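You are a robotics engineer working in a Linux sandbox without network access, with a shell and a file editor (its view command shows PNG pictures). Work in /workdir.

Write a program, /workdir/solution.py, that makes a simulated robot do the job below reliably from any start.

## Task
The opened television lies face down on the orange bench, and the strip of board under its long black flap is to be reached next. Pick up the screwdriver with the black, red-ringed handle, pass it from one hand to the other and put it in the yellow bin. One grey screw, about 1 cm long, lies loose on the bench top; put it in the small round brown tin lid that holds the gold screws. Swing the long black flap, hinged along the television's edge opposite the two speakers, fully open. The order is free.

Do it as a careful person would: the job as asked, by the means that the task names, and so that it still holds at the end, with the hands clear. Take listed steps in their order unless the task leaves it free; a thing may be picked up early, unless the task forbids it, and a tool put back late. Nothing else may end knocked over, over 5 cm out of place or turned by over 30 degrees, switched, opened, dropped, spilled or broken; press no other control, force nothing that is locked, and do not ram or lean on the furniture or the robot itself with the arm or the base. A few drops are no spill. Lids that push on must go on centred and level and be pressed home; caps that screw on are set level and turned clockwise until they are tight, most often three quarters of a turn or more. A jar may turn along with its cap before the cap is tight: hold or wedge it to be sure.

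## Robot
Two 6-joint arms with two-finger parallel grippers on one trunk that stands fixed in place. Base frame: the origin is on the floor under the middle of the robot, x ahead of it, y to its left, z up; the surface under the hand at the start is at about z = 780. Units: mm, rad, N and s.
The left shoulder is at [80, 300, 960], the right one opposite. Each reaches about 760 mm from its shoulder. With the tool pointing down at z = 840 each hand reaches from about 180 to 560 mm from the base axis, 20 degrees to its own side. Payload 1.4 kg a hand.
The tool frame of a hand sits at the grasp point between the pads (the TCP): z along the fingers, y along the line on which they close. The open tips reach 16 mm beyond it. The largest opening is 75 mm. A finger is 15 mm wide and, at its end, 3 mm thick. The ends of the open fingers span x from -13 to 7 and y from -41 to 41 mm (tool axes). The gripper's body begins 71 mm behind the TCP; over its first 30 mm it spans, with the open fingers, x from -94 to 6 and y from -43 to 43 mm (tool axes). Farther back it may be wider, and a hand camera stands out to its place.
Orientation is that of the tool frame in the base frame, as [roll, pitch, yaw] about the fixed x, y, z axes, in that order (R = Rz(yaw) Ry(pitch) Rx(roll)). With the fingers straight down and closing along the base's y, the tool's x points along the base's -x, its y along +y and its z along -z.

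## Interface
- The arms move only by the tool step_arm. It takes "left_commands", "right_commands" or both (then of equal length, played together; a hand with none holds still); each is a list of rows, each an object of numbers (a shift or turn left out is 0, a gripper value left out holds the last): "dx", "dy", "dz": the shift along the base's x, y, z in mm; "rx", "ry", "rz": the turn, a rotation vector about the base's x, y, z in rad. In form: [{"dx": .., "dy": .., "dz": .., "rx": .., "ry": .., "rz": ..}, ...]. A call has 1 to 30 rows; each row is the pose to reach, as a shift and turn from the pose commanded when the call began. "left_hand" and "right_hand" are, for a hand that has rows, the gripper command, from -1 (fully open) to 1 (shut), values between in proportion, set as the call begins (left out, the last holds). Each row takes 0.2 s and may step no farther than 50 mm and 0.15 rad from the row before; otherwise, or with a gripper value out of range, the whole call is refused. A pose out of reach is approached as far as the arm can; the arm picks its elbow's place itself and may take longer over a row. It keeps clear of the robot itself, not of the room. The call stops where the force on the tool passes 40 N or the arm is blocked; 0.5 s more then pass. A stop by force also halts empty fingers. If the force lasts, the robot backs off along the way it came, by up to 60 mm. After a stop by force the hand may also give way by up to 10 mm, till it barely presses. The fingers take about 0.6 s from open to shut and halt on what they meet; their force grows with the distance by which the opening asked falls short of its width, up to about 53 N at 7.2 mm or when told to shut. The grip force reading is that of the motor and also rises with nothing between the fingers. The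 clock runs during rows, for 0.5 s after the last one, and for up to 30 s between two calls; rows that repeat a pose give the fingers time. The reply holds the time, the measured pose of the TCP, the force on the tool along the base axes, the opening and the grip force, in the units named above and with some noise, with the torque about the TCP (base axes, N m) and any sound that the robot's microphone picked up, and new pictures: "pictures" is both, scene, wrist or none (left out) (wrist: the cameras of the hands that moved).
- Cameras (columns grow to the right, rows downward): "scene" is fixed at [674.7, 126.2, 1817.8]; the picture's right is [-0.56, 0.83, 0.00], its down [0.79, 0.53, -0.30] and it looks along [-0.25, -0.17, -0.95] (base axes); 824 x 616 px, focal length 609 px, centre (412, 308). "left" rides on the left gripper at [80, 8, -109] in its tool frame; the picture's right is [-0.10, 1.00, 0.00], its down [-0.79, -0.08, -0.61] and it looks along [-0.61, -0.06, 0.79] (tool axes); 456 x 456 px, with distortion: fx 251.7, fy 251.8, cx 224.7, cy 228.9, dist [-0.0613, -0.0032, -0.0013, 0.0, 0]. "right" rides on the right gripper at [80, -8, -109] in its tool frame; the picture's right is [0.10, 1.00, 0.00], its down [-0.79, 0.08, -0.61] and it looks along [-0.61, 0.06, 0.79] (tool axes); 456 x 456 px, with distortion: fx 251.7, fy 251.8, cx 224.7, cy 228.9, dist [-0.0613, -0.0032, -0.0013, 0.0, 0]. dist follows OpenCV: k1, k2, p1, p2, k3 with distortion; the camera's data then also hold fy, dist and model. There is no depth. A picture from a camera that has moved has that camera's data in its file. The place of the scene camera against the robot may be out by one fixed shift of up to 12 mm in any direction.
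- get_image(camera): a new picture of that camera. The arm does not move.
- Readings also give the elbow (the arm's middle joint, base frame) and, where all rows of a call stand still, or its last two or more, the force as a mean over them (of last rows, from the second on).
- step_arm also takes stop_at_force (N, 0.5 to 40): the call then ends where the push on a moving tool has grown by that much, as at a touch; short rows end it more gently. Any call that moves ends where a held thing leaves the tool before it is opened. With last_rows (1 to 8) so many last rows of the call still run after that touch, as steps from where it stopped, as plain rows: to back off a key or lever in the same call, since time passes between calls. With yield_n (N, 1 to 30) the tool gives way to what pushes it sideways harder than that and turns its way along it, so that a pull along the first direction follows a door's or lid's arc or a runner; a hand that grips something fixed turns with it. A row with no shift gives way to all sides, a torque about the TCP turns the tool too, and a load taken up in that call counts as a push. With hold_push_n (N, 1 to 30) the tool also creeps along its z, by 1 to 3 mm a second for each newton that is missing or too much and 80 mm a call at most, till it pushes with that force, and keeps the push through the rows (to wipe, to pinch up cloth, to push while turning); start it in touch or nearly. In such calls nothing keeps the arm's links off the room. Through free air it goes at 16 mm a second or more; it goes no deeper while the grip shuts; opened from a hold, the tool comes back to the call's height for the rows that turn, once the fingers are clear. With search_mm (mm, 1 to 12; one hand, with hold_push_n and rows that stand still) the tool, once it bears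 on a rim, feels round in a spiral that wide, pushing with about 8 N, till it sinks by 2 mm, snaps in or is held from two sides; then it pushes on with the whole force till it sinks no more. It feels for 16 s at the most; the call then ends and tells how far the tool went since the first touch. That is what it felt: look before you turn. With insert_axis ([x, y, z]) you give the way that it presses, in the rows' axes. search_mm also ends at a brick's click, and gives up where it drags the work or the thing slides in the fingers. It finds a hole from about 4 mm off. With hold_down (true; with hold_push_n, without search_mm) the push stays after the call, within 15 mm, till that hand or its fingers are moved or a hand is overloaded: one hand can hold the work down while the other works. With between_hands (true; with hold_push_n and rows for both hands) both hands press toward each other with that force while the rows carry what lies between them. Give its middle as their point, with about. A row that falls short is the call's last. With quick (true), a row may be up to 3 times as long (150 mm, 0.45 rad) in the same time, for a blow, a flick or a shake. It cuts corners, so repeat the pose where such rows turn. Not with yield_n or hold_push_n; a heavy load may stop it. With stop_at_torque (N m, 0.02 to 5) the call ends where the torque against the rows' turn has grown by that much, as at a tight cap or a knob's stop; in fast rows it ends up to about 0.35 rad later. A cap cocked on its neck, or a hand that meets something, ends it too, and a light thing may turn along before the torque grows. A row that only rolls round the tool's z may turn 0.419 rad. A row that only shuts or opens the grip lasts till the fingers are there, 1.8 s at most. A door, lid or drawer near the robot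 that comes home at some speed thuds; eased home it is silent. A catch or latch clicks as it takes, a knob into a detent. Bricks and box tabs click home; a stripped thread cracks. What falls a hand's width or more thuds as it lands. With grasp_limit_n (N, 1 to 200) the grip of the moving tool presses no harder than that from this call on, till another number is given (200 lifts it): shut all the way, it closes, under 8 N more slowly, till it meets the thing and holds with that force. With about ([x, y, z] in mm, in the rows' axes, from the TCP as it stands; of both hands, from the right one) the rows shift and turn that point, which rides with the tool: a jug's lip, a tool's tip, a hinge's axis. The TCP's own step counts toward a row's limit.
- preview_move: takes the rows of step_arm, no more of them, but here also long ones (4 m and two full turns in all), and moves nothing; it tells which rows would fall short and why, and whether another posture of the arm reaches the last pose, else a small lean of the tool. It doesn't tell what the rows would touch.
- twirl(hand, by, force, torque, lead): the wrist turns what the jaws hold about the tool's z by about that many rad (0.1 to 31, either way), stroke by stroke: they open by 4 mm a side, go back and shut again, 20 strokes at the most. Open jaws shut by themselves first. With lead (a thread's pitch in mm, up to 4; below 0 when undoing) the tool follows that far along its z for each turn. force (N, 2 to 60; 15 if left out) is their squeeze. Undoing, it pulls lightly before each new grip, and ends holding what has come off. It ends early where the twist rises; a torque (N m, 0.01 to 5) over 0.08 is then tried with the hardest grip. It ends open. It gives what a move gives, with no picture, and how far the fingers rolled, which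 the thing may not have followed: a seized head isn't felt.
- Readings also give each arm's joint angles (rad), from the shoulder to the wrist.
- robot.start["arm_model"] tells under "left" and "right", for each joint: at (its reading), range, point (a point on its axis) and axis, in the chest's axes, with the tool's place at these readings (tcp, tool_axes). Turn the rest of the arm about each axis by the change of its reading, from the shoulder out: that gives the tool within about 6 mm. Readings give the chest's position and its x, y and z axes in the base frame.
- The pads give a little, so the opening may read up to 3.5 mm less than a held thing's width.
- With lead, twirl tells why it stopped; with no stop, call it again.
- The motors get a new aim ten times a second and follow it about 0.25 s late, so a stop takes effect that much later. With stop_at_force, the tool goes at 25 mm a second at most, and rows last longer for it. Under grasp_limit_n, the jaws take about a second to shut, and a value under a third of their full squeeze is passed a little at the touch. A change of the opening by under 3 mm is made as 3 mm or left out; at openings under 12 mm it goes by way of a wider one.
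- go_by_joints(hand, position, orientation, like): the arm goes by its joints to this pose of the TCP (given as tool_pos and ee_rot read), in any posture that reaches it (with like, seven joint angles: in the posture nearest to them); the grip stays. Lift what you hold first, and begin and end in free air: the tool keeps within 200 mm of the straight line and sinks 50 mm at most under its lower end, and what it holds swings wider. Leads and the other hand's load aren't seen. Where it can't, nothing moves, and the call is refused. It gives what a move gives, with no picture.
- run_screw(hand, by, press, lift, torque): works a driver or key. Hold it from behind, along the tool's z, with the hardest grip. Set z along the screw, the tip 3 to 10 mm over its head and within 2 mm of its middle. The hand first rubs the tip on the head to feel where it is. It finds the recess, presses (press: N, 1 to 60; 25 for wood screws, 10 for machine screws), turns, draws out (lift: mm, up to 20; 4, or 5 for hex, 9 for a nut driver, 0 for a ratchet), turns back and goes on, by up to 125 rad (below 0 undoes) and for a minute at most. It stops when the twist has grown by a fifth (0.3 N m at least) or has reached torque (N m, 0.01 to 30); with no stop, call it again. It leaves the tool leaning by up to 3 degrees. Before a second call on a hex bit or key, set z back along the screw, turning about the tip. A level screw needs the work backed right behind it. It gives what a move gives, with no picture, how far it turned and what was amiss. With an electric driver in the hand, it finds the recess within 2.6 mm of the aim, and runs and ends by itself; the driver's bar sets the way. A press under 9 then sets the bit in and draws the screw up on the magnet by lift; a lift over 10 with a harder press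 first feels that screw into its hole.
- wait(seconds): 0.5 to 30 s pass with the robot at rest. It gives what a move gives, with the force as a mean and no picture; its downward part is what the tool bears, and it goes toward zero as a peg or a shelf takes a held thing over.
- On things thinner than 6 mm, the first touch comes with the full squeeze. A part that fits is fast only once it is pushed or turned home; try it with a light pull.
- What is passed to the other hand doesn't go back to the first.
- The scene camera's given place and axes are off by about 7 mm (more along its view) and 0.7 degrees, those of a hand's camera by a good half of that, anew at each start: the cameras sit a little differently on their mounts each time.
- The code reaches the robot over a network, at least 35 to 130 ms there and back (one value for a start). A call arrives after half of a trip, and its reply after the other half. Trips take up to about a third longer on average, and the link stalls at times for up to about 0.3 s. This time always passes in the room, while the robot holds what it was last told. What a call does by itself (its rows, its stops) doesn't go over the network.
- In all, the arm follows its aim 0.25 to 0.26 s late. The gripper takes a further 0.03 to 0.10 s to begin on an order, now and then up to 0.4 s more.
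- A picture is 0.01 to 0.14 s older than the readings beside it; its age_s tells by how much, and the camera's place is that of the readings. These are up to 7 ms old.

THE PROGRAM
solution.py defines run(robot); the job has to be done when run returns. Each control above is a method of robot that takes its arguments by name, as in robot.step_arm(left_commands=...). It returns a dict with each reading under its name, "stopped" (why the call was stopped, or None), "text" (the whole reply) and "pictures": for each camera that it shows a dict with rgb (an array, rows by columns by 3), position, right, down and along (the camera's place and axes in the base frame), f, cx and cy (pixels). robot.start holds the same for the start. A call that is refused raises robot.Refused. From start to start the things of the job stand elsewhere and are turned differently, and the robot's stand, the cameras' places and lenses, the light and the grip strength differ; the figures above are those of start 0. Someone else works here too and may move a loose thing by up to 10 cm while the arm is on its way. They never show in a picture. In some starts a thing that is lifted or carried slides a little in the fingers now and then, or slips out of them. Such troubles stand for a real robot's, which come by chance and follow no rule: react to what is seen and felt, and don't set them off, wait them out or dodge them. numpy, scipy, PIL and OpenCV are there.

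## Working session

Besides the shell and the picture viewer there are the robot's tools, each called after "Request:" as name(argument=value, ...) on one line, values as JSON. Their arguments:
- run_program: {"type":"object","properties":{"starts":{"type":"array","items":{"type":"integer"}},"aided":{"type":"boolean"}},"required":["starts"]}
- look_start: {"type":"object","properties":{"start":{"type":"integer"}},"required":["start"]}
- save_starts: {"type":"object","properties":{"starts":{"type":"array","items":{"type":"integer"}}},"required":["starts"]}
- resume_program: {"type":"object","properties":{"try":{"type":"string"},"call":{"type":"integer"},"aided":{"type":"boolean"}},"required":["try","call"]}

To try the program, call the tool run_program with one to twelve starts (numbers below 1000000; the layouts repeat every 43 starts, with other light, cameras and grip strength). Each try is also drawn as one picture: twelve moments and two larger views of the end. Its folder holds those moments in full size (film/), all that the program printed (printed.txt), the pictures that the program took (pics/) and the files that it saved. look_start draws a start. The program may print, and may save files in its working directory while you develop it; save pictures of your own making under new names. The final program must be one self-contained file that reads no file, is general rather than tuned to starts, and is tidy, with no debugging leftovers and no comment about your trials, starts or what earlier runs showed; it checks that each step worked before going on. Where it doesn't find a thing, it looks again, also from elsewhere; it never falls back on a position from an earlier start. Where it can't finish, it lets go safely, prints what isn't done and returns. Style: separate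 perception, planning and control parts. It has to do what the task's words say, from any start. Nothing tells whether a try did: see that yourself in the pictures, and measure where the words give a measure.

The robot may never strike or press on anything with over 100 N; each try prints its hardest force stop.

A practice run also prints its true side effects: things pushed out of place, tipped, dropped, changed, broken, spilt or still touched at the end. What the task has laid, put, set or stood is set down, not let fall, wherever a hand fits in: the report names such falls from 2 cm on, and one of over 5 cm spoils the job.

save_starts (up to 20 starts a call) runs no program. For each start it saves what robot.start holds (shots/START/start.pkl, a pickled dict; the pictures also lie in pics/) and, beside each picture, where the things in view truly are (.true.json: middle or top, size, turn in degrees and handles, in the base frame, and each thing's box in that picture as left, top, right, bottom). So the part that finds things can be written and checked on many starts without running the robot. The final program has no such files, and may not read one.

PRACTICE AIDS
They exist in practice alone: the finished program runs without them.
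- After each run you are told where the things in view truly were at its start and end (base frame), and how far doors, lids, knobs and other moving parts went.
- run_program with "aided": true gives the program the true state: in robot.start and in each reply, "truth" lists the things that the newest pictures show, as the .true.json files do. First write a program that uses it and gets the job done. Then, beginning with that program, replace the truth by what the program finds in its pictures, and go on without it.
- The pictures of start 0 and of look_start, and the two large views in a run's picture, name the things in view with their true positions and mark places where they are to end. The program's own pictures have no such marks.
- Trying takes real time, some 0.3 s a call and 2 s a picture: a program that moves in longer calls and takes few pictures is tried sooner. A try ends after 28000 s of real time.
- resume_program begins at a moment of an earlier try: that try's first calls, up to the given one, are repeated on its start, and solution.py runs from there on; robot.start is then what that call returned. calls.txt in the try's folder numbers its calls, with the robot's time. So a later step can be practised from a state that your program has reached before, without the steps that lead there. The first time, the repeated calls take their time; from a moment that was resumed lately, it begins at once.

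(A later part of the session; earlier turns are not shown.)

```bash
cd /workdir && cat src/c_things.py
```

```text
# =================================================================================================
# Perception: the things
# =================================================================================================

def circle(radius, z, count=24):
    return np.array([radius * heading(a) + z * UP for a in np.arange(count) * 2 * np.pi / count])


@dataclass(frozen=True)
class Sighting:
    pose: Pose
    contrast: float         # mean over the whole outline
    seen: float             # share of the outline that is in view

    @property
    def clarity(self):
        return self.contrast / max(self.seen, 0.3)


class Shape:
    """A convex thing that lies flat and stands out by its colour."""

    corners: np.ndarray
    LEAST_CLARITY: float
    LEAST_SEEN = 0.5
    WIDTHS = (8, 4, 2)

    def likeness(self, view):
        raise NotImplementedError

    def guesses(self, view):
        raise NotImplementedError

    def fit(self, views, guesses):
        """The best pose next to any of the guesses, from coarse to fine."""
        radius = np.linalg.norm(self.corners[:, :2], axis=1).max()
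        height = guesses[0].p[2]
        images = [(view, self.likeness(view), view.free) for view in views]

        def pose(x):
            return Pose.flat([x[0], x[1], height], x[2] / radius)

        def score(x):
            corners = pose(x).apply(self.corners)
            return sum(outline.contrast(corners) for outline in outlines) / len(views)

        trials = [np.r_[guess.p[:2], guess.yaw * radius] for guess in guesses]
        for width in self.WIDTHS:
            outlines = [Outline(*image, max(1.3, width / image[0].pixel_size(guesses[0].p)))
                        for image in images]
            peaks = sorted((climb(score, x, width) for x in trials), key=lambda peak: -peak[1])
            trials = [x for x, _ in peaks[:4]]
        best = pose(trials[0])
        seen = np.mean([outline.steps(best.apply(self.corners))[1] for outline in outlines])
        return Sighting(best, peaks[0][1], float(seen))

    def find(self, view, expected=None):
        """The thing's pose in a view, or None."""
        guesses = ([expected] if expected else []) + self.guesses(view)
        if not guesses:
            return None
        sighting = self.fit([view], guesses)
        good = sighting.clarity > self.LEAST_CLARITY and sighting.seen > self.LEAST_SEEN
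        return sighting.pose if good else None


def stands_out(view, likeness, area, z, inside, around, yaws=(0.0,)):
    """The pose at which the points `inside` most exceed all groups of points `around` but one."""
    image = blurred(view.sample(likeness, area.points(z)), 1.0)

    def mean_at(points, yaw):
        cells = np.round(points[:, :2] @ rotation(UP * yaw)[:2, :2].T / area.step).astype(int)
        half = abs(cells).max(0)
        kernel = np.zeros(2 * half + 1, np.float32)
        np.add.at(kernel, tuple((cells + half).T), 1 / len(cells))
        return cv2.filter2D(image, -1, kernel, borderType=cv2.BORDER_CONSTANT)

    scores = np.array([mean_at(inside, yaw) - np.sort([mean_at(g, yaw) for g in around], 0)[-2]
                       for yaw in yaws])
    turn, row, column = np.unravel_index(scores.argmax(), scores.shape)
    return area.point(row, column, z), yaws[turn]


class Bin(Shape):
    """Its x runs along its length, towards the low end."""

    HALF_LENGTH, HALF_WIDTH, HEIGHT, WALL = 88, 62, 75, 3
    LEAST_CLARITY = 0.35
    WIDTHS = (20, 8, 3)
    corners = np.vstack([grid([-88, 0, 88], [-62, 0, 62], [0, 55]),
                         grid([-88, -36, 16, 68], [-62, 0, 62], [75])])

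    def likeness(self, view):
        return view.colours.yellow

    def guesses(self, view):
        count, _, boxes, middles = cv2.connectedComponentsWithStats(view.yellow_patches)
        if count < 2:
            return []
        places = view.on_plane(middles[1:], BENCH_Z + self.HEIGHT / 2)
        sizes = boxes[1:, cv2.CC_STAT_AREA] * view.pixel_size(places) ** 2 * WORKSPACE.holds(places)
        x, y, _ = places[sizes.argmax()]
        turns = np.arange(12) * 30 * DEG
        return [Pose.flat([x, y, BENCH_Z], yaw) for yaw in turns] if sizes.max() > 5000 else []


class Lid:
    """Known by the two circles of its rim and its floor; on bare wood its colour tells little."""

    RADIUS, HEIGHT = 25, 9
    FLOOR_Z = BENCH_Z + 1
    RANGE = Area(290, 760, -580, 80, 1.25)
    LEAST_ROUNDNESS = 0.25

    @classmethod
    def roundness(cls, view, area, z, radius):
        """For each place, how well the edges in the plane `z` follow a circle about it."""
        points = area.points(z)
        image = view.sample(np.log(view.rgb.astype(np.float32) + 15), points)
        down, across = np.gradient(blurred(image, 0.7), area.step, axis=(0, 1))
        edges = ((down + 1j * across) ** 2).sum(2) / ((down ** 2 + across ** 2).sum(2) + 0.06 ** 2)
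        edges *= cv2.erode(view.sample(view.free, points), disc(2))
        half = int((radius + 4) / area.step)
        x, y = np.mgrid[-half:half + 1, -half:half + 1] * area.step
        ring = np.exp(-(np.hypot(x, y) - radius) ** 2 / 2)
        kernel = ring / ring.sum() * np.exp(2j * np.arctan2(y, x))
        return sum(cv2.filter2D(part(edges), -1, part(kernel)) for part in (np.real, np.imag))

    @classmethod
    def rate(cls, view, area):
        colours = view.colours
        brown = band(colours.hue, 15, 70, 5) * band(colours.saturation, 0.12, 0.85, 0.08)
        brown = blurred(view.sample(brown * (1 - colours.orange * (colours.hue < 22)),
                                    area.points(cls.FLOOR_Z)), 10 / area.step)
        rim = cls.roundness(view, area, BENCH_Z + cls.HEIGHT, cls.RADIUS - 0.5)
        floor = cls.roundness(view, area, cls.FLOOR_Z, cls.RADIUS - 0.5)
        return (rim + floor) / 2 * ramp(brown, 0.1, 0.4)

    @classmethod
    def find(cls, view, area=RANGE):
        """The middle of the lid's floor, or None."""
        for _ in range(2):
            rating = cls.rate(view, area)
            place = area.point(*np.unravel_index(rating.argmax(), rating.shape), cls.FLOOR_Z)
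            area = Area.around(place, 40, 0.7)
        cls.last = rating.max()
        return place if rating.max() > cls.LEAST_ROUNDNESS else None


class Flap(Shape):
    """Its origin is the middle of the hinge, its y the hinge's axis; x points off the television."""

    HALF_LENGTH, WIDTH = 160, 31
    HINGE_Z = BENCH_Z + 24
    SHUT, OPEN = 15 * DEG, 145 * DEG
    LEAST_CLARITY = 0.25
    LEAST_SEEN = 0.35

    def __init__(self, angle=SHUT):
        self.corners = np.array([self.across(angle, radius) + y * Y_AXIS for radius in (0, self.WIDTH)
                                 for y in np.linspace(-self.HALF_LENGTH, self.HALF_LENGTH, 5)])

    @staticmethod
    def across(angle, radius):
        return radius * np.array([-np.cos(angle), 0, np.sin(angle)])

    def likeness(self, view):
        red, green, _ = cv2.split(blurred(view.rgb.astype(np.float32), 0.7) + 8)
        neutral = ramp(red / green, 0.65, 0.9) * ramp(-red / green, -1.6, -1.3)
        return neutral * ramp(-view.colours.value / view.colours.light, -0.7, -0.45)

    def guesses(self, view):
        along = np.arange(-150, 151, 6)
        ends = [grid([-8, 0, 8], side * np.array([168, 174])) for side in (-1, 1)]
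        sides = [grid([u], half) for u in (-34, 26) for half in np.split(along[1:], 2)]
        place, yaw = stands_out(view, self.likeness(view) * view.free, Area(450, 830, -150, 640, 3.0),
                                self.HINGE_Z + 4, grid([-8, 0, 8], along), ends + sides,
                                np.arange(-24, 25, 3) * DEG)
        hinge = place + heading(yaw) * self.WIDTH / 2
        return [Pose.flat([*hinge[:2], self.HINGE_Z], yaw)]


class Screwdriver:
    """Known by the red rings of its black handle. Its x runs from the butt to the tip."""

    LENGTH, HANDLE = 129, 89
    RINGS = np.array([2.0, 32.0, 54.5, 87.5])
    RING_RADII = np.array([8.0, 7.5, 5.8, 5.3])
    BLACK = np.array([12.0, 22.0, 43.0, 66.0, 76.0])
    PIECES = [grid([0, HANDLE], [-9.5, 9.5], [-9.5, 9.5]), grid([HANDLE, LENGTH], [-2, 2], [-2, 2])]

    @staticmethod
    def pose(butt, direction):
        x = unit(direction)
        y = unit(np.cross(UP, x))
        return Pose(np.array(butt, float), np.array([x, y, np.cross(x, y)]).T)

    @classmethod
    def ring_pixels(cls, view, pose):
        """Where the middles of the rings' visible halves are seen."""
        axis = pose.R[:, 0]
        middles = pose.p + np.outer(cls.RINGS, axis)
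        outward = view.pose.p - middles
        outward -= np.outer(outward @ axis, axis)
        outward /= np.linalg.norm(outward, axis=1, keepdims=True)
        return view.project(middles + outward * (cls.RING_RADII * np.pi / 4)[:, None])

    @staticmethod
    def red_spots(view):
        """Column, row and length of each red spot that lies wholly in view."""
        red = view.colours.red
        labels, count = ndimage.label(red > 0.3)
        hidden = cv2.dilate(1 - view.free, disc(1), borderValue=1)
        index = np.arange(1, count + 1)
        sizes = ndimage.sum(red, labels, index)
        index = index[(sizes > 1) & (sizes < 1500) & (ndimage.sum(hidden, labels, index) == 0)]
        members, spots = ndimage.value_indices(labels, ignore_value=0), []
        for label in index:
            pixels, weights = np.array(members[label][::-1]), red[members[label]]
            spread = np.linalg.eigvalsh(np.cov(pixels, aweights=weights, bias=True))[1]
            spots.append([*np.average(pixels, 1, weights), np.sqrt(12 * spread + 1)])
        return np.reshape(spots, (-1, 3))

    @classmethod
    def paired(cls, view, pose, spots, reach):
        """Indices of the rings that have a red spot within `reach` mm, and those spots."""
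        if not len(spots):
            return np.zeros(0, int), spots
        gaps, nearest = cKDTree(spots[:, :2]).query(cls.ring_pixels(view, pose))
        rings = np.flatnonzero(gaps * view.pixel_size(pose.p) < reach)
        return rings, spots[nearest[rings]]

    @classmethod
    def find(cls, view, height):
        """The pose of the screwdriver if it lies level at about this height, else None.

        Of the two inner rings, the one nearer to the butt is the wider.
        """
        spots = cls.red_spots(view)
        if len(spots) < 3:
            return None
        places = view.on_plane(spots[:, :2], height + 5) - 5 * UP
        dark = ramp(-view.colours.value / view.colours.light, -0.6, -0.4)
        best, least_miss = None, 2.5
        for i, j in permutations(range(len(spots)), 2):
            span = places[j] - places[i]
            spaced = 0.75 < np.linalg.norm(span) / (cls.RINGS[2] - cls.RINGS[1]) < 1.3
            if not (spaced and 0.98 < spots[i, 2] / spots[j, 2] < 1.8):
                continue
            pose = cls.pose(places[i] - unit(span) * cls.RINGS[1], span)
            if len(cls.paired(view, pose, spots, 11)[0]) < 3:
                continue
            pose = cls.fit([view], pose, [20, 20, 12, 20, 3])
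            rings, seen = cls.paired(view, pose, spots, 11)
            black = view.sample(dark, pose.apply(np.outer(cls.BLACK, X_AXIS))[None], 1.0).mean()
            if len(rings) < 3 or black < 0.7:
                continue
            miss = np.linalg.norm(cls.ring_pixels(view, pose)[rings] - seen[:, :2], axis=1).mean()
            if miss < least_miss:
                best, least_miss = pose, miss
        return best

    @classmethod
    def fit(cls, views, guess, slack):
        """Refines a pose by the rings that the views show.

        `slack` is how far it may be off: along the guess's three axes, and by how much the
        handle's two ends may differ along its y and z.
        """
        pairs = [(view, *cls.paired(view, guess, cls.red_spots(view), 11)) for view in views]

        def pose(x):
            half = np.r_[cls.HANDLE, x[3:]] / 2
            middle = x[:3] + X_AXIS * cls.HANDLE / 2
            return cls.pose(guess.apply(middle - half), guess.R @ half)

        def misses(x):
            return np.concatenate([(cls.ring_pixels(view, pose(x))[rings] - spots[:, :2]).ravel()
                                   for view, rings, spots in pairs] + [x / slack])

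        return pose(optimize.least_squares(misses, np.zeros(5), loss="soft_l1").x)


@dataclass(frozen=True)
class Speck:
    """A small grey spot on the bench: the screw if it stands proud, else a mark in the paint."""
    place: np.ndarray
    strength: float
    views: int

    @property
    def merit(self):
        proud = band(self.place[2] - BENCH_Z, 2.5, 9.5, 1.5)
        return min(self.strength, 0.1) * (0.1 + proud) * ramp(self.views, 0.5, 3)


class Screw:
    SIZE = 2.1                  # scale of the spot that its head makes
    HEIGHTS = BENCH_Z + np.arange(-3, 11.0)

    @classmethod
    def spottiness(cls, view, area, z):
        """Round spots that are greyer, but no lighter, than what is around them."""
        red, _, blue = cv2.split(np.log(view.rgb.astype(np.float32) + 12))
        points = area.points(z)
        grey = blurred(view.sample(blue - 1.8 * red, points), cls.SIZE / area.step)
        (xx, xy), (_, yy) = (np.gradient(slope, area.step) for slope in np.gradient(grey, area.step))
        return cls.SIZE ** 2 * (-(xx + yy) / 2 - np.hypot((xx - yy) / 2, xy))

    @classmethod
    def weight(cls, view, area, z, hiding):
        """How much a view tells about each place: nothing where it is hidden, little from afar."""
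        points = area.points(z)
        hidden = view.outline(hiding, 2) | view.yellow_patches | np.uint8(view.colours.teal > 0.5)
        free = view.sample(view.free & ~hidden, points)
        return cv2.erode(free, disc(5 / area.step)) / view.pixel_size(points) ** 2

    @classmethod
    def specks(cls, views, area, hiding, allowed, count=12):
        """The strongest spots in an area, each at the height at which the views agree on it."""
        z = BENCH_Z + 5
        weights = np.array([cls.weight(view, area, z, hiding) for view in views])
        spots = np.array([cls.spottiness(view, area, z) for view in views])
        mean = (weights * spots).sum(0) / (weights.sum(0) + 0.3)
        peaks = (mean == cv2.dilate(mean, disc(5 / area.step))) & allowed(area.points(z))
        rows, columns = np.nonzero(peaks)
        strongest = np.argsort(-mean[rows, columns])[:count]
        return [cls.examine([view for view, w in zip(views, weights[:, row, column]) if w],
                            area.point(row, column, z))
                for row, column in zip(rows[strongest], columns[strongest]) if mean[row, column] > 0]

    @classmethod
    def spot(cls, view, expected, reach):
        """Place and strength of the strongest spot within `reach` of where the screw is expected."""
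        area = Area.around(expected, reach + 9, 0.4)
        points = area.points(expected[2])
        apart = np.linalg.norm(points - expected, axis=-1)
        spots = cls.spottiness(view, area, expected[2]) * (apart < reach)
        return points[np.unravel_index(spots.argmax(), spots.shape)], float(spots.max())

    @classmethod
    def examine(cls, views, place):
        area = Area.around(place, 14, 0.5)
        weights = [view.pixel_size(place) ** -2 for view in views]
        stack = np.array([np.average([cls.spottiness(view, area, z) for view in views], 0, weights)
                          for z in cls.HEIGHTS])[:, 16:-16, 16:-16]
        level, row, column = np.unravel_index(stack.argmax(), stack.shape)
        return Speck(area.point(row + 16, column + 16, cls.HEIGHTS[level]), stack.max(), len(views))
```

```bash
cd /workdir && cat src/d_planning.py src/e_control.py
```

```text
# =================================================================================================
# Planning
# =================================================================================================

@dataclass(frozen=True)
class Block:
    """An upright box that reaches down without end; its pose is the middle of its top."""
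    pose: Pose
    half_length: float
    half_width: float

    @staticmethod
    def on(frame, x, y, top, half_length, half_width):
        middle = frame.apply([x, y, 0])
        return Block(Pose(np.array([*middle[:2], top]), frame.R), half_length, half_width)

    def distance(self, points):
        local = self.pose.local(points)
        beyond = np.c_[abs(local[:, :2]) - [self.half_length, self.half_width], local[:, 2]]
        return np.linalg.norm(np.maximum(beyond, 0), axis=1) + np.minimum(beyond.max(1), 0)


class Layout:
    """Where the things were last seen, and the room that they take."""

    TELEVISION_TOP = BENCH_Z + 19

    def __init__(self):
        self.flap = self.bin = self.lid = None

    def television(self):
        """Its back, its main board and the row of speakers."""
        if self.flap is None:
            return []
        return [Block.on(self.flap, -172, 0, self.TELEVISION_TOP, 178, 276),
                Block.on(self.flap, -198, -48, BENCH_Z + 46, 90, 96),
                Block.on(self.flap, -318, 0, BENCH_Z + 40, 20, 185)]

    def bin_walls(self):
        if self.bin is None:
            return []
        length, width, wall = Bin.HALF_LENGTH, Bin.HALF_WIDTH, Bin.WALL / 2
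        top = BENCH_Z + Bin.HEIGHT
        return [block for side in (-1, 1)
                for block in (Block.on(self.bin, side * (length - wall), 0, top, wall, width),
                              Block.on(self.bin, 0, side * (width - wall), top, length, wall))]

    def blocks(self, with_lid=True):
        bench = Block(Pose.flat([0, 0, BENCH_Z], 0), np.inf, np.inf)
        blocks = [bench] + self.television() + self.bin_walls()
        if with_lid and self.lid is not None:
            blocks += [Block.on(Pose.flat(self.lid, yaw), 0, 0, BENCH_Z + Lid.HEIGHT,
                                Lid.RADIUS, Lid.RADIUS / 2) for yaw in np.arange(3) * 60 * DEG]
        return blocks

    def in_bin(self, points, margin=0.0):
        local = abs(self.bin.local(points))
        return (local[..., 0] < Bin.HALF_LENGTH + margin) & (local[..., 1] < Bin.HALF_WIDTH + margin)


def spread_over(pieces, spacing=7.0):
    """Points all over convex pieces, their corners among them."""
    points = []
    for corners in pieces:
        for a, b in combinations(corners, 2):
            points.append(np.linspace(a, b, int(np.linalg.norm(b - a) / spacing) + 2))
    points = np.vstack(pieces + points)
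    return points[np.unique(np.round(points / spacing), axis=0, return_index=True)[1]]


class Body:
    """A hand with its camera, its wrist and its load, as points in the tool frame."""

    CAMERA = np.array([80.0, 0, -109])
    FIXED = [grid([70, 104], [-26, 26], [-136, -102]), grid([0, 80], [-12, 12], [-150, -125]),
             np.vstack([circle(65, z, 8) - 44 * X_AXIS for z in (-200, -150)])]
    NEAR_TIP = 35

    def __init__(self, opening, load=()):
        hand, held = spread_over(hand_pieces(opening) + self.FIXED), [np.zeros((0, 3))]
        if load:
            held = [spread_over(list(load))]
        self.points = np.vstack([hand] + held)
        from_tip = np.linalg.norm(self.points - TIP, axis=1)
        self.upper = (from_tip > self.NEAR_TIP + opening / 2) & (np.arange(len(from_tip)) < len(hand))
        self.doubt = 0.03 * from_tip

    def lowest(self, axes):
        """Height of the lowest point over the middle of the fingers' ends."""
        return float(((self.points - TIP) @ axes[2]).min())

    def clearance(self, pose, blocks, may_land=True):
        """The least gap to the blocks; the fingers and the load may land on those beneath them."""
        points = pose.apply(self.points)
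        bottom, gaps = points[:, 2].min(), []
        for block in blocks:
            beneath = may_land and block.pose.p[2] < bottom + 3
            chosen = self.upper if beneath else slice(None)
            gaps.append((block.distance(points[chosen]) - self.doubt[chosen]).min())
        return min(gaps)

    def sight(self, pose, blocks):
        """By how much the camera's line of sight to the fingers' ends passes the blocks."""
        line = pose.apply(np.linspace(TIP, self.CAMERA, 40)[3:])
        return min((block.distance(line).min() for block in blocks), default=np.inf)


def best_pose(arm, options, body, blocks, screens=(), least_gap=2.0):
    """Of (cost, pose) options the cheapest one that is clear, in reach and not behind `screens`."""
    rated = []
    for cost, pose in options:
        gap = body.clearance(pose, blocks)
        if gap > least_gap:
            hidden = body.sight(pose, screens) < 6
            rated.append((cost + max(18 - gap, 0) ** 2 / 40 + 8 * hidden, pose))
    for _, pose in sorted(rated, key=lambda option: option[0]):
        if arm.reaches(pose) and arm.reaches(pose.at_height(SAFE_Z)):
            return pose
    raise Trouble(f"the {arm.side} hand has no clear way to {np.round(options[0][1].tip)}")


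def pinch_options(arm, point, opening, depth):
    """Hand poses with `point` between the pads and the fingers' lowest corner `depth` under it."""
    azimuth, options = arm.chain.azimuth(point), []
    corners = grid([-TIP_HALF_WIDTH, TIP_HALF_WIDTH], [-opening / 2, opening / 2], [0])
    for turn, lean, tilt in product(range(-105, 106, 15), range(-20, 41, 10), range(-20, 21, 10)):
        axes = hand_axes(azimuth + turn * DEG, lean * DEG, tilt * DEG)
        height = -depth - (corners @ axes[2]).min()
        behind = axes[:, 2] * height / axes[2, 2]
        cost = (turn / 90) ** 2 + (lean / 20) ** 2 + (tilt / 10) ** 2
        options.append((cost, Pose.of_tip(point + behind, axes)))
    return options


def handle_grasp(screwdriver, station, axes, beyond=6.0):
    """The pose that has the handle between the pads, `station` mm from its butt."""
    return Pose.of_tip(screwdriver.apply(station * X_AXIS) + beyond * axes[:, 2], axes)


def travel_height(body, start, goal, blocks, least):
    """The lowest height of the fingers' ends, from `least` up, at which the way between is clear."""
    way = [start.towards(goal, share) for share in np.linspace(0, 1, 12)]
    for height in np.arange(least, SAFE_Z, 10):
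        if all(body.clearance(pose.at_height(height), blocks, may_land=False) > 10 for pose in way):
            return height
    return SAFE_Z


# =================================================================================================
# Control
# =================================================================================================

class Trouble(Exception):
    """A step that did not work out."""


class Halted(Trouble):
    """The robot ended a move by itself."""


class Arm:
    """Moves one arm to true poses, against its joints' friction and reading errors."""

    FRICTION = np.array([4, 13, 10, 7, 3, 5]) * 1e-3     # how far each joint trails its command
    STILL = 0.0006                                       # joint changes below this are left out
    MOST_ROWS = 30
    TOUCH_STEP = 2.0

    def __init__(self, rig, side):
        self.rig, self.side = rig, side
        self.chain = rig.map.chains[side]
        self.posture = Posture(self.chain.home)
        self.sense()
        self.command = self.posture.q
        self.friction, self.sag = self.FRICTION.copy(), np.zeros(6)
        self.load = []

    def reading(self, name):
        return self.rig.readings[f"{self.side}_{name}"]

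    def read_pose(self):
        return Pose(np.array(self.reading("tool_pos"), float),
                    Rotation.from_euler("xyz", self.reading("ee_rot")).as_matrix())

    def sense(self):
        q = np.array(self.reading("joint angles"))[Chain.JOINTS]
        tool, read = self.chain.pose(q), self.read_pose()
        miss = np.r_[read.p - tool.p, rotation_vector(read.R @ tool.R.T)]
        weights = np.repeat([1 / 0.1, 1 / 0.0005], 3)
        J = weights[:, None] * self.chain.jacobian(q)
        q = q + np.linalg.solve(J.T @ J + np.eye(6) / 0.001 ** 2, J.T @ (weights * miss))
        self.posture = self.posture.moved_to(q)

    @property
    def opening(self):
        return float(self.reading("opening"))

    @property
    def force(self):
        readings = self.rig.readings
        return np.array(readings.get(f"{self.side}_mean force", self.reading("contact_force")))

    @property
    def error(self):
        return self.rig.map.joint_error(self.side, self.posture)

    @property
    def pose(self):
        return self.chain.pose(self.posture.q + self.error)

    def solve(self, goal):
        """Joint readings that put the tool truly at `goal`, or None."""
        error = self.error
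        q = self.chain.solve(goal, self.posture.q, error)
        return self.chain.solve(goal, self.chain.home, error) if q is None else q

    def reaches(self, goal):
        """Whether `goal` is in reach with room to spare for corrections."""
        q = self.solve(goal)
        return q is not None and self.chain.slack(q) > 0.12 and q[2] > 0.75

    def _play(self, commands, **options):
        """Sends joint commands as rows."""
        for first in range(0, len(commands), self.MOST_ROWS):
            part = commands[first:first + self.MOST_ROWS]
            origin, rows = self.chain.pose(self.command), []
            for pose in map(self.chain.pose, part):
                change = np.r_[pose.p - origin.p, rotation_vector(pose.R @ origin.R.T)]
                rows.append(dict(zip(("dx", "dy", "dz", "rx", "ry", "rz"), map(float, change))))
            reply = self.rig.call("step_arm", **{f"{self.side}_commands": rows}, **options)
            self.command = part[-1]
            reasons = [reply["stopped"]] + [f"{key}: {reply[key]}" for key in reply if "reach" in key]
            if any(reasons):
                self.command = self.posture.q + self.sag
                raise Halted("; ".join(filter(None, reasons)))

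    def move(self, goal, speed=130.0, learn=True):
        """Takes the fingers' ends to `goal` on a straight line, at about `speed` mm/s."""
        first, last, error, tip = self.posture.q, self.solve(goal), self.error, self.pose.tip
        if last is None:
            raise Trouble(f"the {self.side} hand cannot reach {np.round(goal.tip)}")
        count = int(max(np.linalg.norm(goal.tip - tip) / 25, abs(last - first).max() / 0.15)) + 2
        shares, corners, posture = np.linspace(0, 1, count), [first], self.posture
        for share in shares[1:]:
            q = first + share * (last - first)
            pose = Pose.of_tip(tip + share * (goal.tip - tip), self.chain.pose(q + error).R)
            straight = self.chain.solve(pose, q, error)
            corners.append(q if straight is None else straight)
            posture = posture.moved_to(corners[-1])
        change = self.rig.map.joint_error(self.side, posture) - error
        self._follow(corners - np.outer(shares, change), speed, learn)

    def _follow(self, corners, speed, learn):
        """Each joint's command leads it by what friction takes; that is learnt from the readings."""
        poses = [self.chain.pose(q) for q in corners]
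        lengths = [max(np.linalg.norm(b.p - a.p), 260 * np.linalg.norm(rotation_vector(b.R @ a.R.T)),
                       260 * abs(change).max(), 1e-6)
                   for a, b, change in zip(poses, poses[1:], np.diff(corners, axis=0))]
        way = np.r_[0, np.cumsum(lengths)]
        count = int(np.ceil(way[-1] / (0.2 * speed)))
        steps = np.ones(count) if count < 2 else np.r_[0.5, np.ones(count - 1), 0.4, 0.15]
        stations = np.cumsum(steps) / steps.sum() * way[-1]
        path = np.array([np.interp(stations, way, joint) for joint in corners.T]).T

        lead, anchor, sense = self.command - self.posture.q, self.posture.q, np.zeros(6)
        commands = []
        for q in path:
            moves = abs(q - anchor) > self.STILL
            sense = np.where(moves, np.sign(q - anchor), sense)
            anchor = np.where(moves, q, anchor)
            lead = np.where(moves, self.sag + sense * self.friction, lead)
            commands.append(q + lead)
        self._play(commands + commands[-1:])
        if learn:
            short = np.clip((corners[-1] - self.posture.q) * abs(sense), -0.02, 0.02)
            self.sag = self.sag + 0.4 * short
            self.friction = np.clip(self.friction + 0.2 * sense * short,
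                                    0.3 * self.FRICTION, 2.5 * self.FRICTION)

    def settle(self, goal, tolerance=1.5, speed=60.0, tries=3):
        """Moves to `goal` and corrects the last millimetres by the readings."""
        for _ in range(tries):
            if np.linalg.norm(self.pose.tip - goal.tip) < tolerance:
                return
            self.move(goal, speed)

    def nudge(self, shift):
        """Shifts the command as it stands; returns how far the fingers' ends followed."""
        before = self.chain.pose(self.posture.q).tip
        change = np.linalg.solve(self.chain.jacobian(self.posture.q + self.error), np.r_[shift, 0, 0, 0])
        self._play([self.command + change] * 2)
        return self.chain.pose(self.posture.q).tip - before

    def touch_down(self, most):
        """Sinks in small steps till the fingers bear lightly on something, or by `most` mm."""
        start, steps = self.pose.tip[2], []
        while start - self.pose.tip[2] < most and len(steps) < most:
            steps.append(-self.nudge(-self.TOUCH_STEP * UP)[2])
            if len(steps) >= 3 and sum(steps[-2:]) < 0.45 * self.TOUCH_STEP:
                note('touch', np.round(steps, 1), self.pose.tip, self.force)
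                return True
        note('no touch', np.round(steps, 1), self.pose.tip, self.force)
        return False

    def grip(self, opening, rows=4, **options):
        command = float(np.clip(1 - 2 * opening / FULL_OPENING, -1, 1))
        self._play([self.command] * rows, **{f"{self.side}_hand": command}, **options)

    def look(self, register=True):
        picture = self.rig.call("get_image", camera=self.side)["pictures"][self.side]
        pieces = hand_pieces(self.opening) + self.load
        return self.rig.map.add_hand(View(self.side, picture), self.posture, pieces, register)


class Rig:
    """The robot's two arms, its readings and its map."""

    def __init__(self, robot):
        self.robot = robot
        self.readings = dict(robot.start)
        self.map = Map({side: Chain(robot.start, side) for side in ("left", "right")})
        self.left, self.right = self.arms = Arm(self, "left"), Arm(self, "right")
        for arm in self.arms:
            camera = View(arm.side, robot.start["pictures"][arm.side]).pose
            self.map.mounts[arm.side] = arm.read_pose().inverse() @ camera

    def call(self, control, **arguments):
        try:
            reply = getattr(self.robot, control)(**arguments)
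        except self.robot.Refused as refusal:
            raise Trouble(f"{control} was refused: {refusal}") from refusal
        if "t" in reply:
            self.readings = dict(reply)
            for arm in self.arms:
                arm.sense()
        return reply

    def look(self):
        picture = self.call("get_image", camera="scene")["pictures"]["scene"]
        return self.map.add_scene(View("scene", picture))
```

```bash
cd /workdir && cat src/f_job.py dev/x1.py dev/rec.py dev/build.sh dev/ed.py dev/cache.py dev/crop.py
```

```text
# =================================================================================================
# The job
# =================================================================================================

def note(*words):
    print(*words)


class Worker:
    """What all steps share: the robot, the known layout, and getting about above it."""

    def __init__(self, rig, layout):
        self.rig, self.layout = rig, layout
        self.left, self.right = rig.arms

    def rise(self, arm, height=SAFE_Z):
        if arm.pose.tip[2] < height - 6:
            arm.move(arm.pose.at_height(height), 90)

    def travel(self, arm, goal, height=SAFE_Z):
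        self.rise(arm, height)
        arm.move(goal.at_height(max(height, goal.tip[2])))
        if goal.tip[2] < height:
            arm.move(goal, 90)

    def hover(self, arm, point, turn=0.0, height=SAFE_Z):
        """Takes a picture with the fingers above `point`."""
        tip = np.array([*point[:2], height])
        for lean in range(0, 45, 5):
            goal = Pose.of_tip(tip, hand_axes(arm.chain.azimuth(tip) + turn * DEG, lean * DEG))
            if arm.reaches(goal):
                break
        self.travel(arm, goal)
        return arm.look()

    def park(self, arm):
        side = 1 if arm is self.left else -1
        self.travel(arm, Pose(np.array([260.0, side * 470, 990]), hand_axes(side * 40 * DEG)))

    def update_bin(self, view):
        pose = Bin().find(view, self.layout.bin)
        if pose is not None:
            self.layout.bin = pose
        return pose is not None

    def update_lid(self, view):
        place = Lid.find(view)
        if place is not None:
            self.layout.lid = place
        return place is not None

    def overview(self):
        view = self.rig.look()
        self.update_bin(view)
        self.update_lid(view)
        return view


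class Survey(Worker):
    """Ties both hands' cameras to the map, over parts of the bench that are rich in detail."""

    SPOTS = {"left": [(450, 250, 0), (450, 120, 45), (560, 200, -15), (470, 50, 60)],
             "right": [(490, -40, -10), (420, -20, 15), (520, -120, 25), (430, -100, -35)]}

    def run(self):
        for arm in self.rig.arms:
            self.park(arm)
        scene = self.rig.look()
        for arm in self.rig.arms:
            for x, y, turn in self.SPOTS[arm.side]:
                self.hover(arm, (x, y), turn, SAFE_Z + 20)
            self.rig.map.calibrate(arm.side)
            if arm is self.left:
                self.park(arm)
        self.layout.flap = Flap().find(scene)
        self.update_bin(scene)
        self.update_lid(scene)
        note('layout', self.layout.flap.p, self.layout.bin.p, self.layout.lid, self.left.error / DEG, self.right.error / DEG)


class ScrewStep(Worker):
    NAME = "the grey screw is not in the tin lid"
    OPENING = 20
    HEIGHT = BENCH_Z + 5

    def __init__(self, rig, layout):
        super().__init__(rig, layout)
        self.arm = self.right

    def on_open_bench(self, points):
        layout = self.layout
        clear = points[..., 0] > self.rig.map.front
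        if layout.lid is not None:
            clear &= np.linalg.norm((points - layout.lid)[..., :2], axis=-1) > Lid.RADIUS + 2
        if layout.flap is not None:
            clear &= layout.flap.local(points)[..., 1] < -277
        return clear

    def hiding(self):
        return [] if self.layout.bin is None else [self.layout.bin.apply(Bin.corners)]

    def search(self):
        front = self.rig.map.front
        spots = [(front + 50, y) for y in (-40, -140, -240, -340)]
        spots += [(front + 160, y) for y in (-340, -240, -140, -40)]
        views = [self.hover(self.arm, spot) for spot in spots]
        views.append(self.overview())
        specks = Screw.specks(views, Area(front, 700, -520, 80, 1.0), self.hiding(), self.on_open_bench)
        specks.sort(key=lambda speck: -speck.merit)
        note('specks', *[f"{s.place.round()} {s.strength:.3f} {s.views} {s.merit:.3f};" for s in specks[:5]])
        return specks[0].place

    def aim(self, place, reach):
        view = self.arm.look()
        seen, strength = Screw.spot(view, place, reach)
        note('aim', self.arm.pose.tip, seen, round(strength, 3), 'n', (view.features.landmarks >= 0).sum())
        return seen

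    def pick(self, place):
        arm, layout = self.arm, self.layout
        middle = np.array([*place[:2], BENCH_Z + 4])
        grasp = best_pose(arm, pinch_options(arm, middle, self.OPENING, 4), Body(self.OPENING),
                          layout.blocks(), layout.bin_walls())
        note('grasp', grasp.tip, grasp.R[:, 2], grasp.yaw / DEG)
        arm.grip(self.OPENING)
        self.travel(arm, grasp.shifted(50 * UP))
        for height, reach in ((20, 8), (7, 5)):
            seen = self.aim(place, reach)
            grasp, place = grasp.shifted(seen - place), seen
            arm.settle(grasp.shifted(height * UP), 2.0)
        arm.touch_down(16)
        seen = self.aim(place, 5)
        note('in tool', arm.pose.local(seen), 'lowest', arm.pose.tip[2] + Body(self.OPENING).lowest(arm.pose.R))
        arm.grip(0, 6)
        note('opening', arm.opening)
        arm.move(arm.pose.shifted(22 * UP), 40, learn=False)
        note('opening', arm.opening)
        arm.look()

    def put(self):
        arm, layout = self.arm, self.layout
        body = Body(14)
        self.overview()
        options = pinch_options(arm, layout.lid + 10 * UP, 14, 4)
        release = best_pose(arm, options, body, layout.blocks(with_lid=False), layout.bin_walls())
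        height = travel_height(body, arm.pose, release, layout.blocks(), BENCH_Z + 28)
        note('release', release.tip, release.R[:, 2], release.yaw / DEG, height)
        self.travel(arm, release.at_height(height), height)
        for rise in (12, 0):
            before = layout.lid
            self.update_lid(arm.look())
            note('lid', layout.lid, Lid.last, arm.opening)
            release = release.shifted(layout.lid - before)
            arm.settle(release.shifted(rise * UP), 1.5)
        arm.look()
        note('at', arm.pose.tip)
        arm.grip(14)
        arm.move(arm.pose.shifted(40 * UP), 50)
        arm.look()

    def run(self):
        self.pick(self.search())
        self.put()
        self.park(self.arm)

import sys,time; sys.path.insert(0,'/workdir/dev')
from rec import Rec
np.set_printoptions(precision=1,suppress=True,linewidth=170)
def work(robot):
    rig=Rig(robot); layout=Layout()
    Survey(rig,layout).run(); ScrewStep(rig,layout).run()
def run(robot):
    r=Rec(robot)
    try: work(r)
    finally: r.save()
import pickle, time, traceback
class Rec:
    "records every call, for offline replay"
    def __init__(s,robot):
        s._r=robot; s.start=robot.start; s.Refused=robot.Refused; s.log=[]
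    def __getattr__(s,n):
        f=getattr(s._r,n)
        def g(**k):
            o=f(**k); s.log.append((n,k,o)); return o
        return g
    def save(s): pickle.dump((s.start,s.log),open('log.pkl','wb'))
class Replay:
    class Refused(Exception): pass
    class End(BaseException): pass
        s.start,s.log=pickle.load(open(path,'rb')); s.i=0
    def __getattr__(s,n):
        def g(**k):
            if s.i>=len(s.log): raise s.End()
            m,kk,o=s.log[s.i]
            if m!=n: print('replay diverged at',s.i,n,m); raise s.End()
            s.i+=1; return o
        return g
#!/bin/bash
# usage: build.sh [extra files appended after src]
cd /workdir; cat src/*.py > dev/core.py; cat dev/core.py "$@" > solution.py; python3 -m py_compile solution.py
def edit(path,*pairs):
    path='/workdir/src/'+path if '/' not in path else path
    s=open(path).read()
    for a,b in pairs:
        if isinstance(a,tuple):
            i=s.index(a[0]); j=s.index(a[1],i+1) if a[1] else len(s); s=s[:i]+b+s[j:]
        else:
            assert s.count(a)==1,(a,s.count(a))
            s=s.replace(a,b)
    open(path,'w').write(s)
import sys,glob,pickle,os; sys.path.insert(0,'/workdir/dev')
from core import *
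from rec import Replay
np.set_printoptions(precision=2,suppress=True,linewidth=170)
def rebuild(d):
    "map from all pictures of a log, without the job's logic"
    r=Replay(d+'/log.pkl'); rig=Rig(r); T={}
    for n,k,o in [(0,0,r.start)]+r.log:
        for t in o.get('truth',[]):
            nm=t['name']
            if nm=='spare screw' and t['tilt']>10: nm='gold'
            T.setdefault(nm,t)
    while r.i<len(r.log):
        n,k,o=r.log[r.i]
        if n!='get_image': rig.call(n,**k)
        elif k['camera']=='scene': rig.look()
        else:
            getattr(rig,k['camera']).look()
            if len(rig.map.views_of(k['camera']))==4: rig.map.calibrate(k['camera'])
    return rig,T
if __name__=='__main__':
  for d in sorted(glob.glob('/workdir/runs/00[78]_*')):
    rig,T=rebuild(d); M=rig.map
    if 'start1' in d[-6:]: T={'spare screw':{'centre':[426,-234,784]},'tin lid':{'centre':[621,-243,784]},'salvage bin':{'centre':[514,-390,817],'yaw':-22},'black cross-head screwdriver':{'centre':[487,-14,807]},'source board cover':{'pivot':[704,216,804]}}
    pickle.dump((rig.map,T),open(f'/workdir/dev/map{d.split("start")[1]}.pkl','wb'))
    print(d[-7:],len(M.landmarks),M.on_bench.sum(),[int((v.features.landmarks>=0).sum()) for v in M.views],round(M.front-T['source board cover']['pivot'][0]+654))
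    print('   ',rig.left.error/DEG,rig.right.error/DEG,M.views[0].error[:3],M.views[0].error[3:]/DEG)
    P=Pose.flat(T['source board cover']['pivot'],5*DEG); L=P.local(M.landmarks); z=M.landmarks[:,2]
    cl=(L[:,0]>25)&(L[:,0]<120)&(abs(L[:,1])<250); c2=(L[:,1]<-305)&(L[:,1]>-360)&(L[:,0]>-120)&(L[:,0]<0); tv=(L[:,0]<-45)&(L[:,0]>-110)&(abs(L[:,1])<250)
    print('    z cloth far',np.percentile(z[cl],[25,50,75]),'cloth right',np.percentile(z[c2],[25,50,75]),'tv',np.percentile(z[tv],[10,25,50]))
import sys,glob,cv2,numpy as np
# crop.py run cam first last cols [x0 y0 w h scale]
run,cam,a,b,cols=sys.argv[1:6]; a,b,cols=int(a),int(b),int(cols)
x0,y0,w,h,k=map(float,sys.argv[6:11]) if len(sys.argv)>6 else (0,0,456,456,.7)
x0,y0,w,h=map(int,(x0,y0,w,h))
F=[f for f in sorted(glob.glob(f'/workdir/runs/{run}/pics/*_{cam}.png')) if a<=int(f.split('/')[-1][:3])<=b]
I=[]
for f in F:
    im=cv2.resize(cv2.imread(f)[y0:y0+h,x0:x0+w],None,fx=k,fy=k,interpolation=cv2.INTER_CUBIC if k>1 else cv2.INTER_AREA)
    cv2.putText(im,f.split('/')[-1][:-4],(3,14),0,.5,(255,255,255)); I.append(im)
cols=min(cols,len(I))
while len(I)%cols: I.append(I[0]*0)
cv2.imwrite('/workdir/v/m.png',np.vstack([np.hstack(I[i:i+cols]) for i in range(0,len(I),cols)])); print(len(F))
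```

View /workdir/start0/pics/000_scene.png

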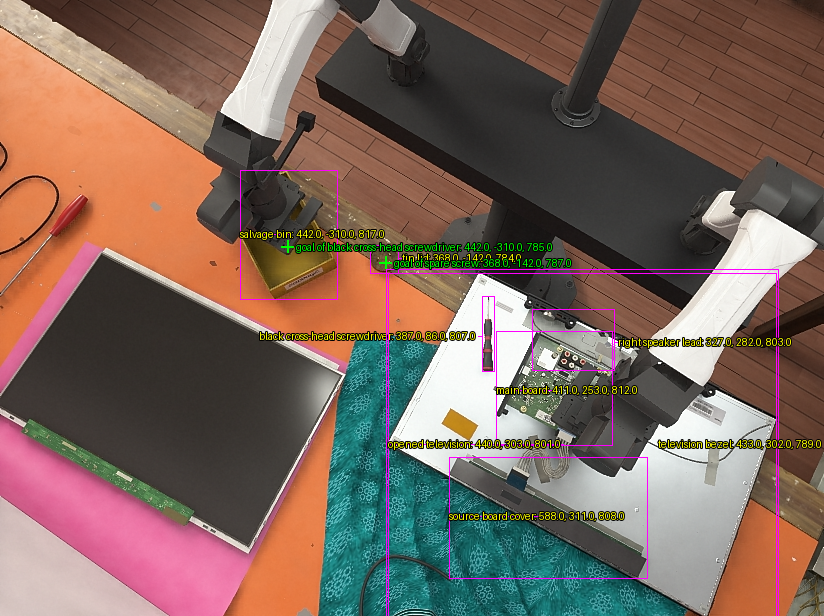

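```bash
cd /workdir && ls runs runs/009_start2 && cat runs/009_start2/printed.txt && tail -40 runs/009_start2/calls.txt | cut -c1-200 && cat dev/tab.py && cat start0/pics/000_scene.true.json 2>/dev/null | head -50; ls shots | head -40
```

```text
runs:
003_start0
004_start5
005_start1
005_start6
006_start21
007_start1
008_start15
008_start16
008_start25
008_start3
008_start7
008_start8
008_start9
009_start2

runs/009_start2:
calls.txt
film
film.png
log.pkl
pics
printed.txt
solution.py
layout [651.2 263.8 804. ] [ 482.8 -415.1  780. ] [ 531.1 -252.1  781. ] [-0.2  0.2 -0.   0.8 -0.6  1.5] [ 0.   0.   0.4 -0.3 -0.3 -0.3]
specks [ 468. -109.  785.] 0.260 6 0.110; [ 634. -130.  786.] 0.062 5 0.068; [ 654. -122.  783.] 0.097 2 0.045; [359. -60. 783.] 0.040 4 0.031; [ 625. -140.  783.] 0.036 5 0.028;
grasp [ 468.5 -108.8  781.1] [ 0.2  0.1 -1. ] -154.91164480205913
aim [ 469.5 -108.4  833.5] [ 468.7 -109.6  785. ] 0.315 n 285
aim [ 466.7 -110.1  800.1] [ 468.7 -109.2  785. ] 0.317 n 147
touch [ 0.2  2.5  2.6  1.2 -0.   0.1] [ 470.6 -108.5  781. ] [1.1 0.1 4.3]
aim [ 470.5 -108.5  781.3] [ 469.9 -108.8  785. ] 0.185 n 128
in tool [ 0.1 -0.  12.2] lowest 780.1218996466437
opening 4.4
opening 4.4
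release [ 532.2 -251.8  788.1] [ 0.2  0.  -1. ] -174.17635725638138 808.0
lid [ 530.6 -252.6  781. ] 0.61651945 4.4
lid [ 530.6 -252.6  781. ] 0.5652615 4.4
at [ 531.1 -252.   789. ]
36 69.2 s get_image
37 72.4 s step_arm
38 72.5 s get_image
39 73.7 s get_image
40 79.8 s step_arm
41 80.8 s step_arm
42 82.8 s step_arm
43 84.6 s step_arm
44 84.7 s get_image
45 87.3 s step_arm
46 88.2 s step_arm
47 88.3 s get_image
48 90.5 s step_arm
49 91.5 s step_arm
50 92.5 s step_arm
51 93.5 s step_arm
52 94.4 s step_arm
53 95.4 s step_arm
54 96.4 s step_arm
55 96.4 s get_image
56 99.0 s step_arm
57 100.8 s step_arm
58 100.9 s get_image
59 101.6 s get_image
60 104.3 s step_arm
61 106.9 s step_arm
62 107.0 s get_image
63 109.1 s step_arm
64 110.1 s step_arm
65 111.0 s step_arm
66 111.1 s get_image
67 113.1 s step_arm
68 114.1 s step_arm
69 115.0 s step_arm
70 115.1 s get_image
71 118.5 s step_arm
72 120.6 s step_arm
73 120.7 s get_image
74 123.5 s step_arm
75 127.9 s step_arm
import json,glob,pickle,numpy as np
for s in sorted(int(p.split('/')[1]) for p in glob.glob('shots/*')):
    d=pickle.load(open(f'shots/{s}/start.pkl','rb'))
    T={}
    for c in ['scene','left','right']:
        for t in json.load(open(f'shots/{s}/pics/000_{c}.true.json'))['things']:
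            T.setdefault(t['name'],t)
    def f(n):
        t=T.get(n)
        if not t: return 'none'
        return '%4d %4d %3d y%4d'%(*t['centre'],t.get('yaw',0))
    c=T['source board cover']
    print(s,'SD',f('black cross-head screwdriver'),'| bin',f('salvage bin'),'| scr',f('spare screw'),'| lid',f('tin lid'),'| tv',f('opened television'),'| piv',c['pivot'],c['shut_open'],'cam',d['pictures']['scene']['position'], d['pictures']['scene']['f'])
names=set()
for p in glob.glob('shots/*/pics/*.true.json'):
    for t in json.load(open(p))['things']: names.add(t['name'])
print(names)
0
1
10
11
12
13
14
15
16
17
18
19
2
20
21
22
23
24
25
26
27
28
29
3
4
5
6
7
8
9
```

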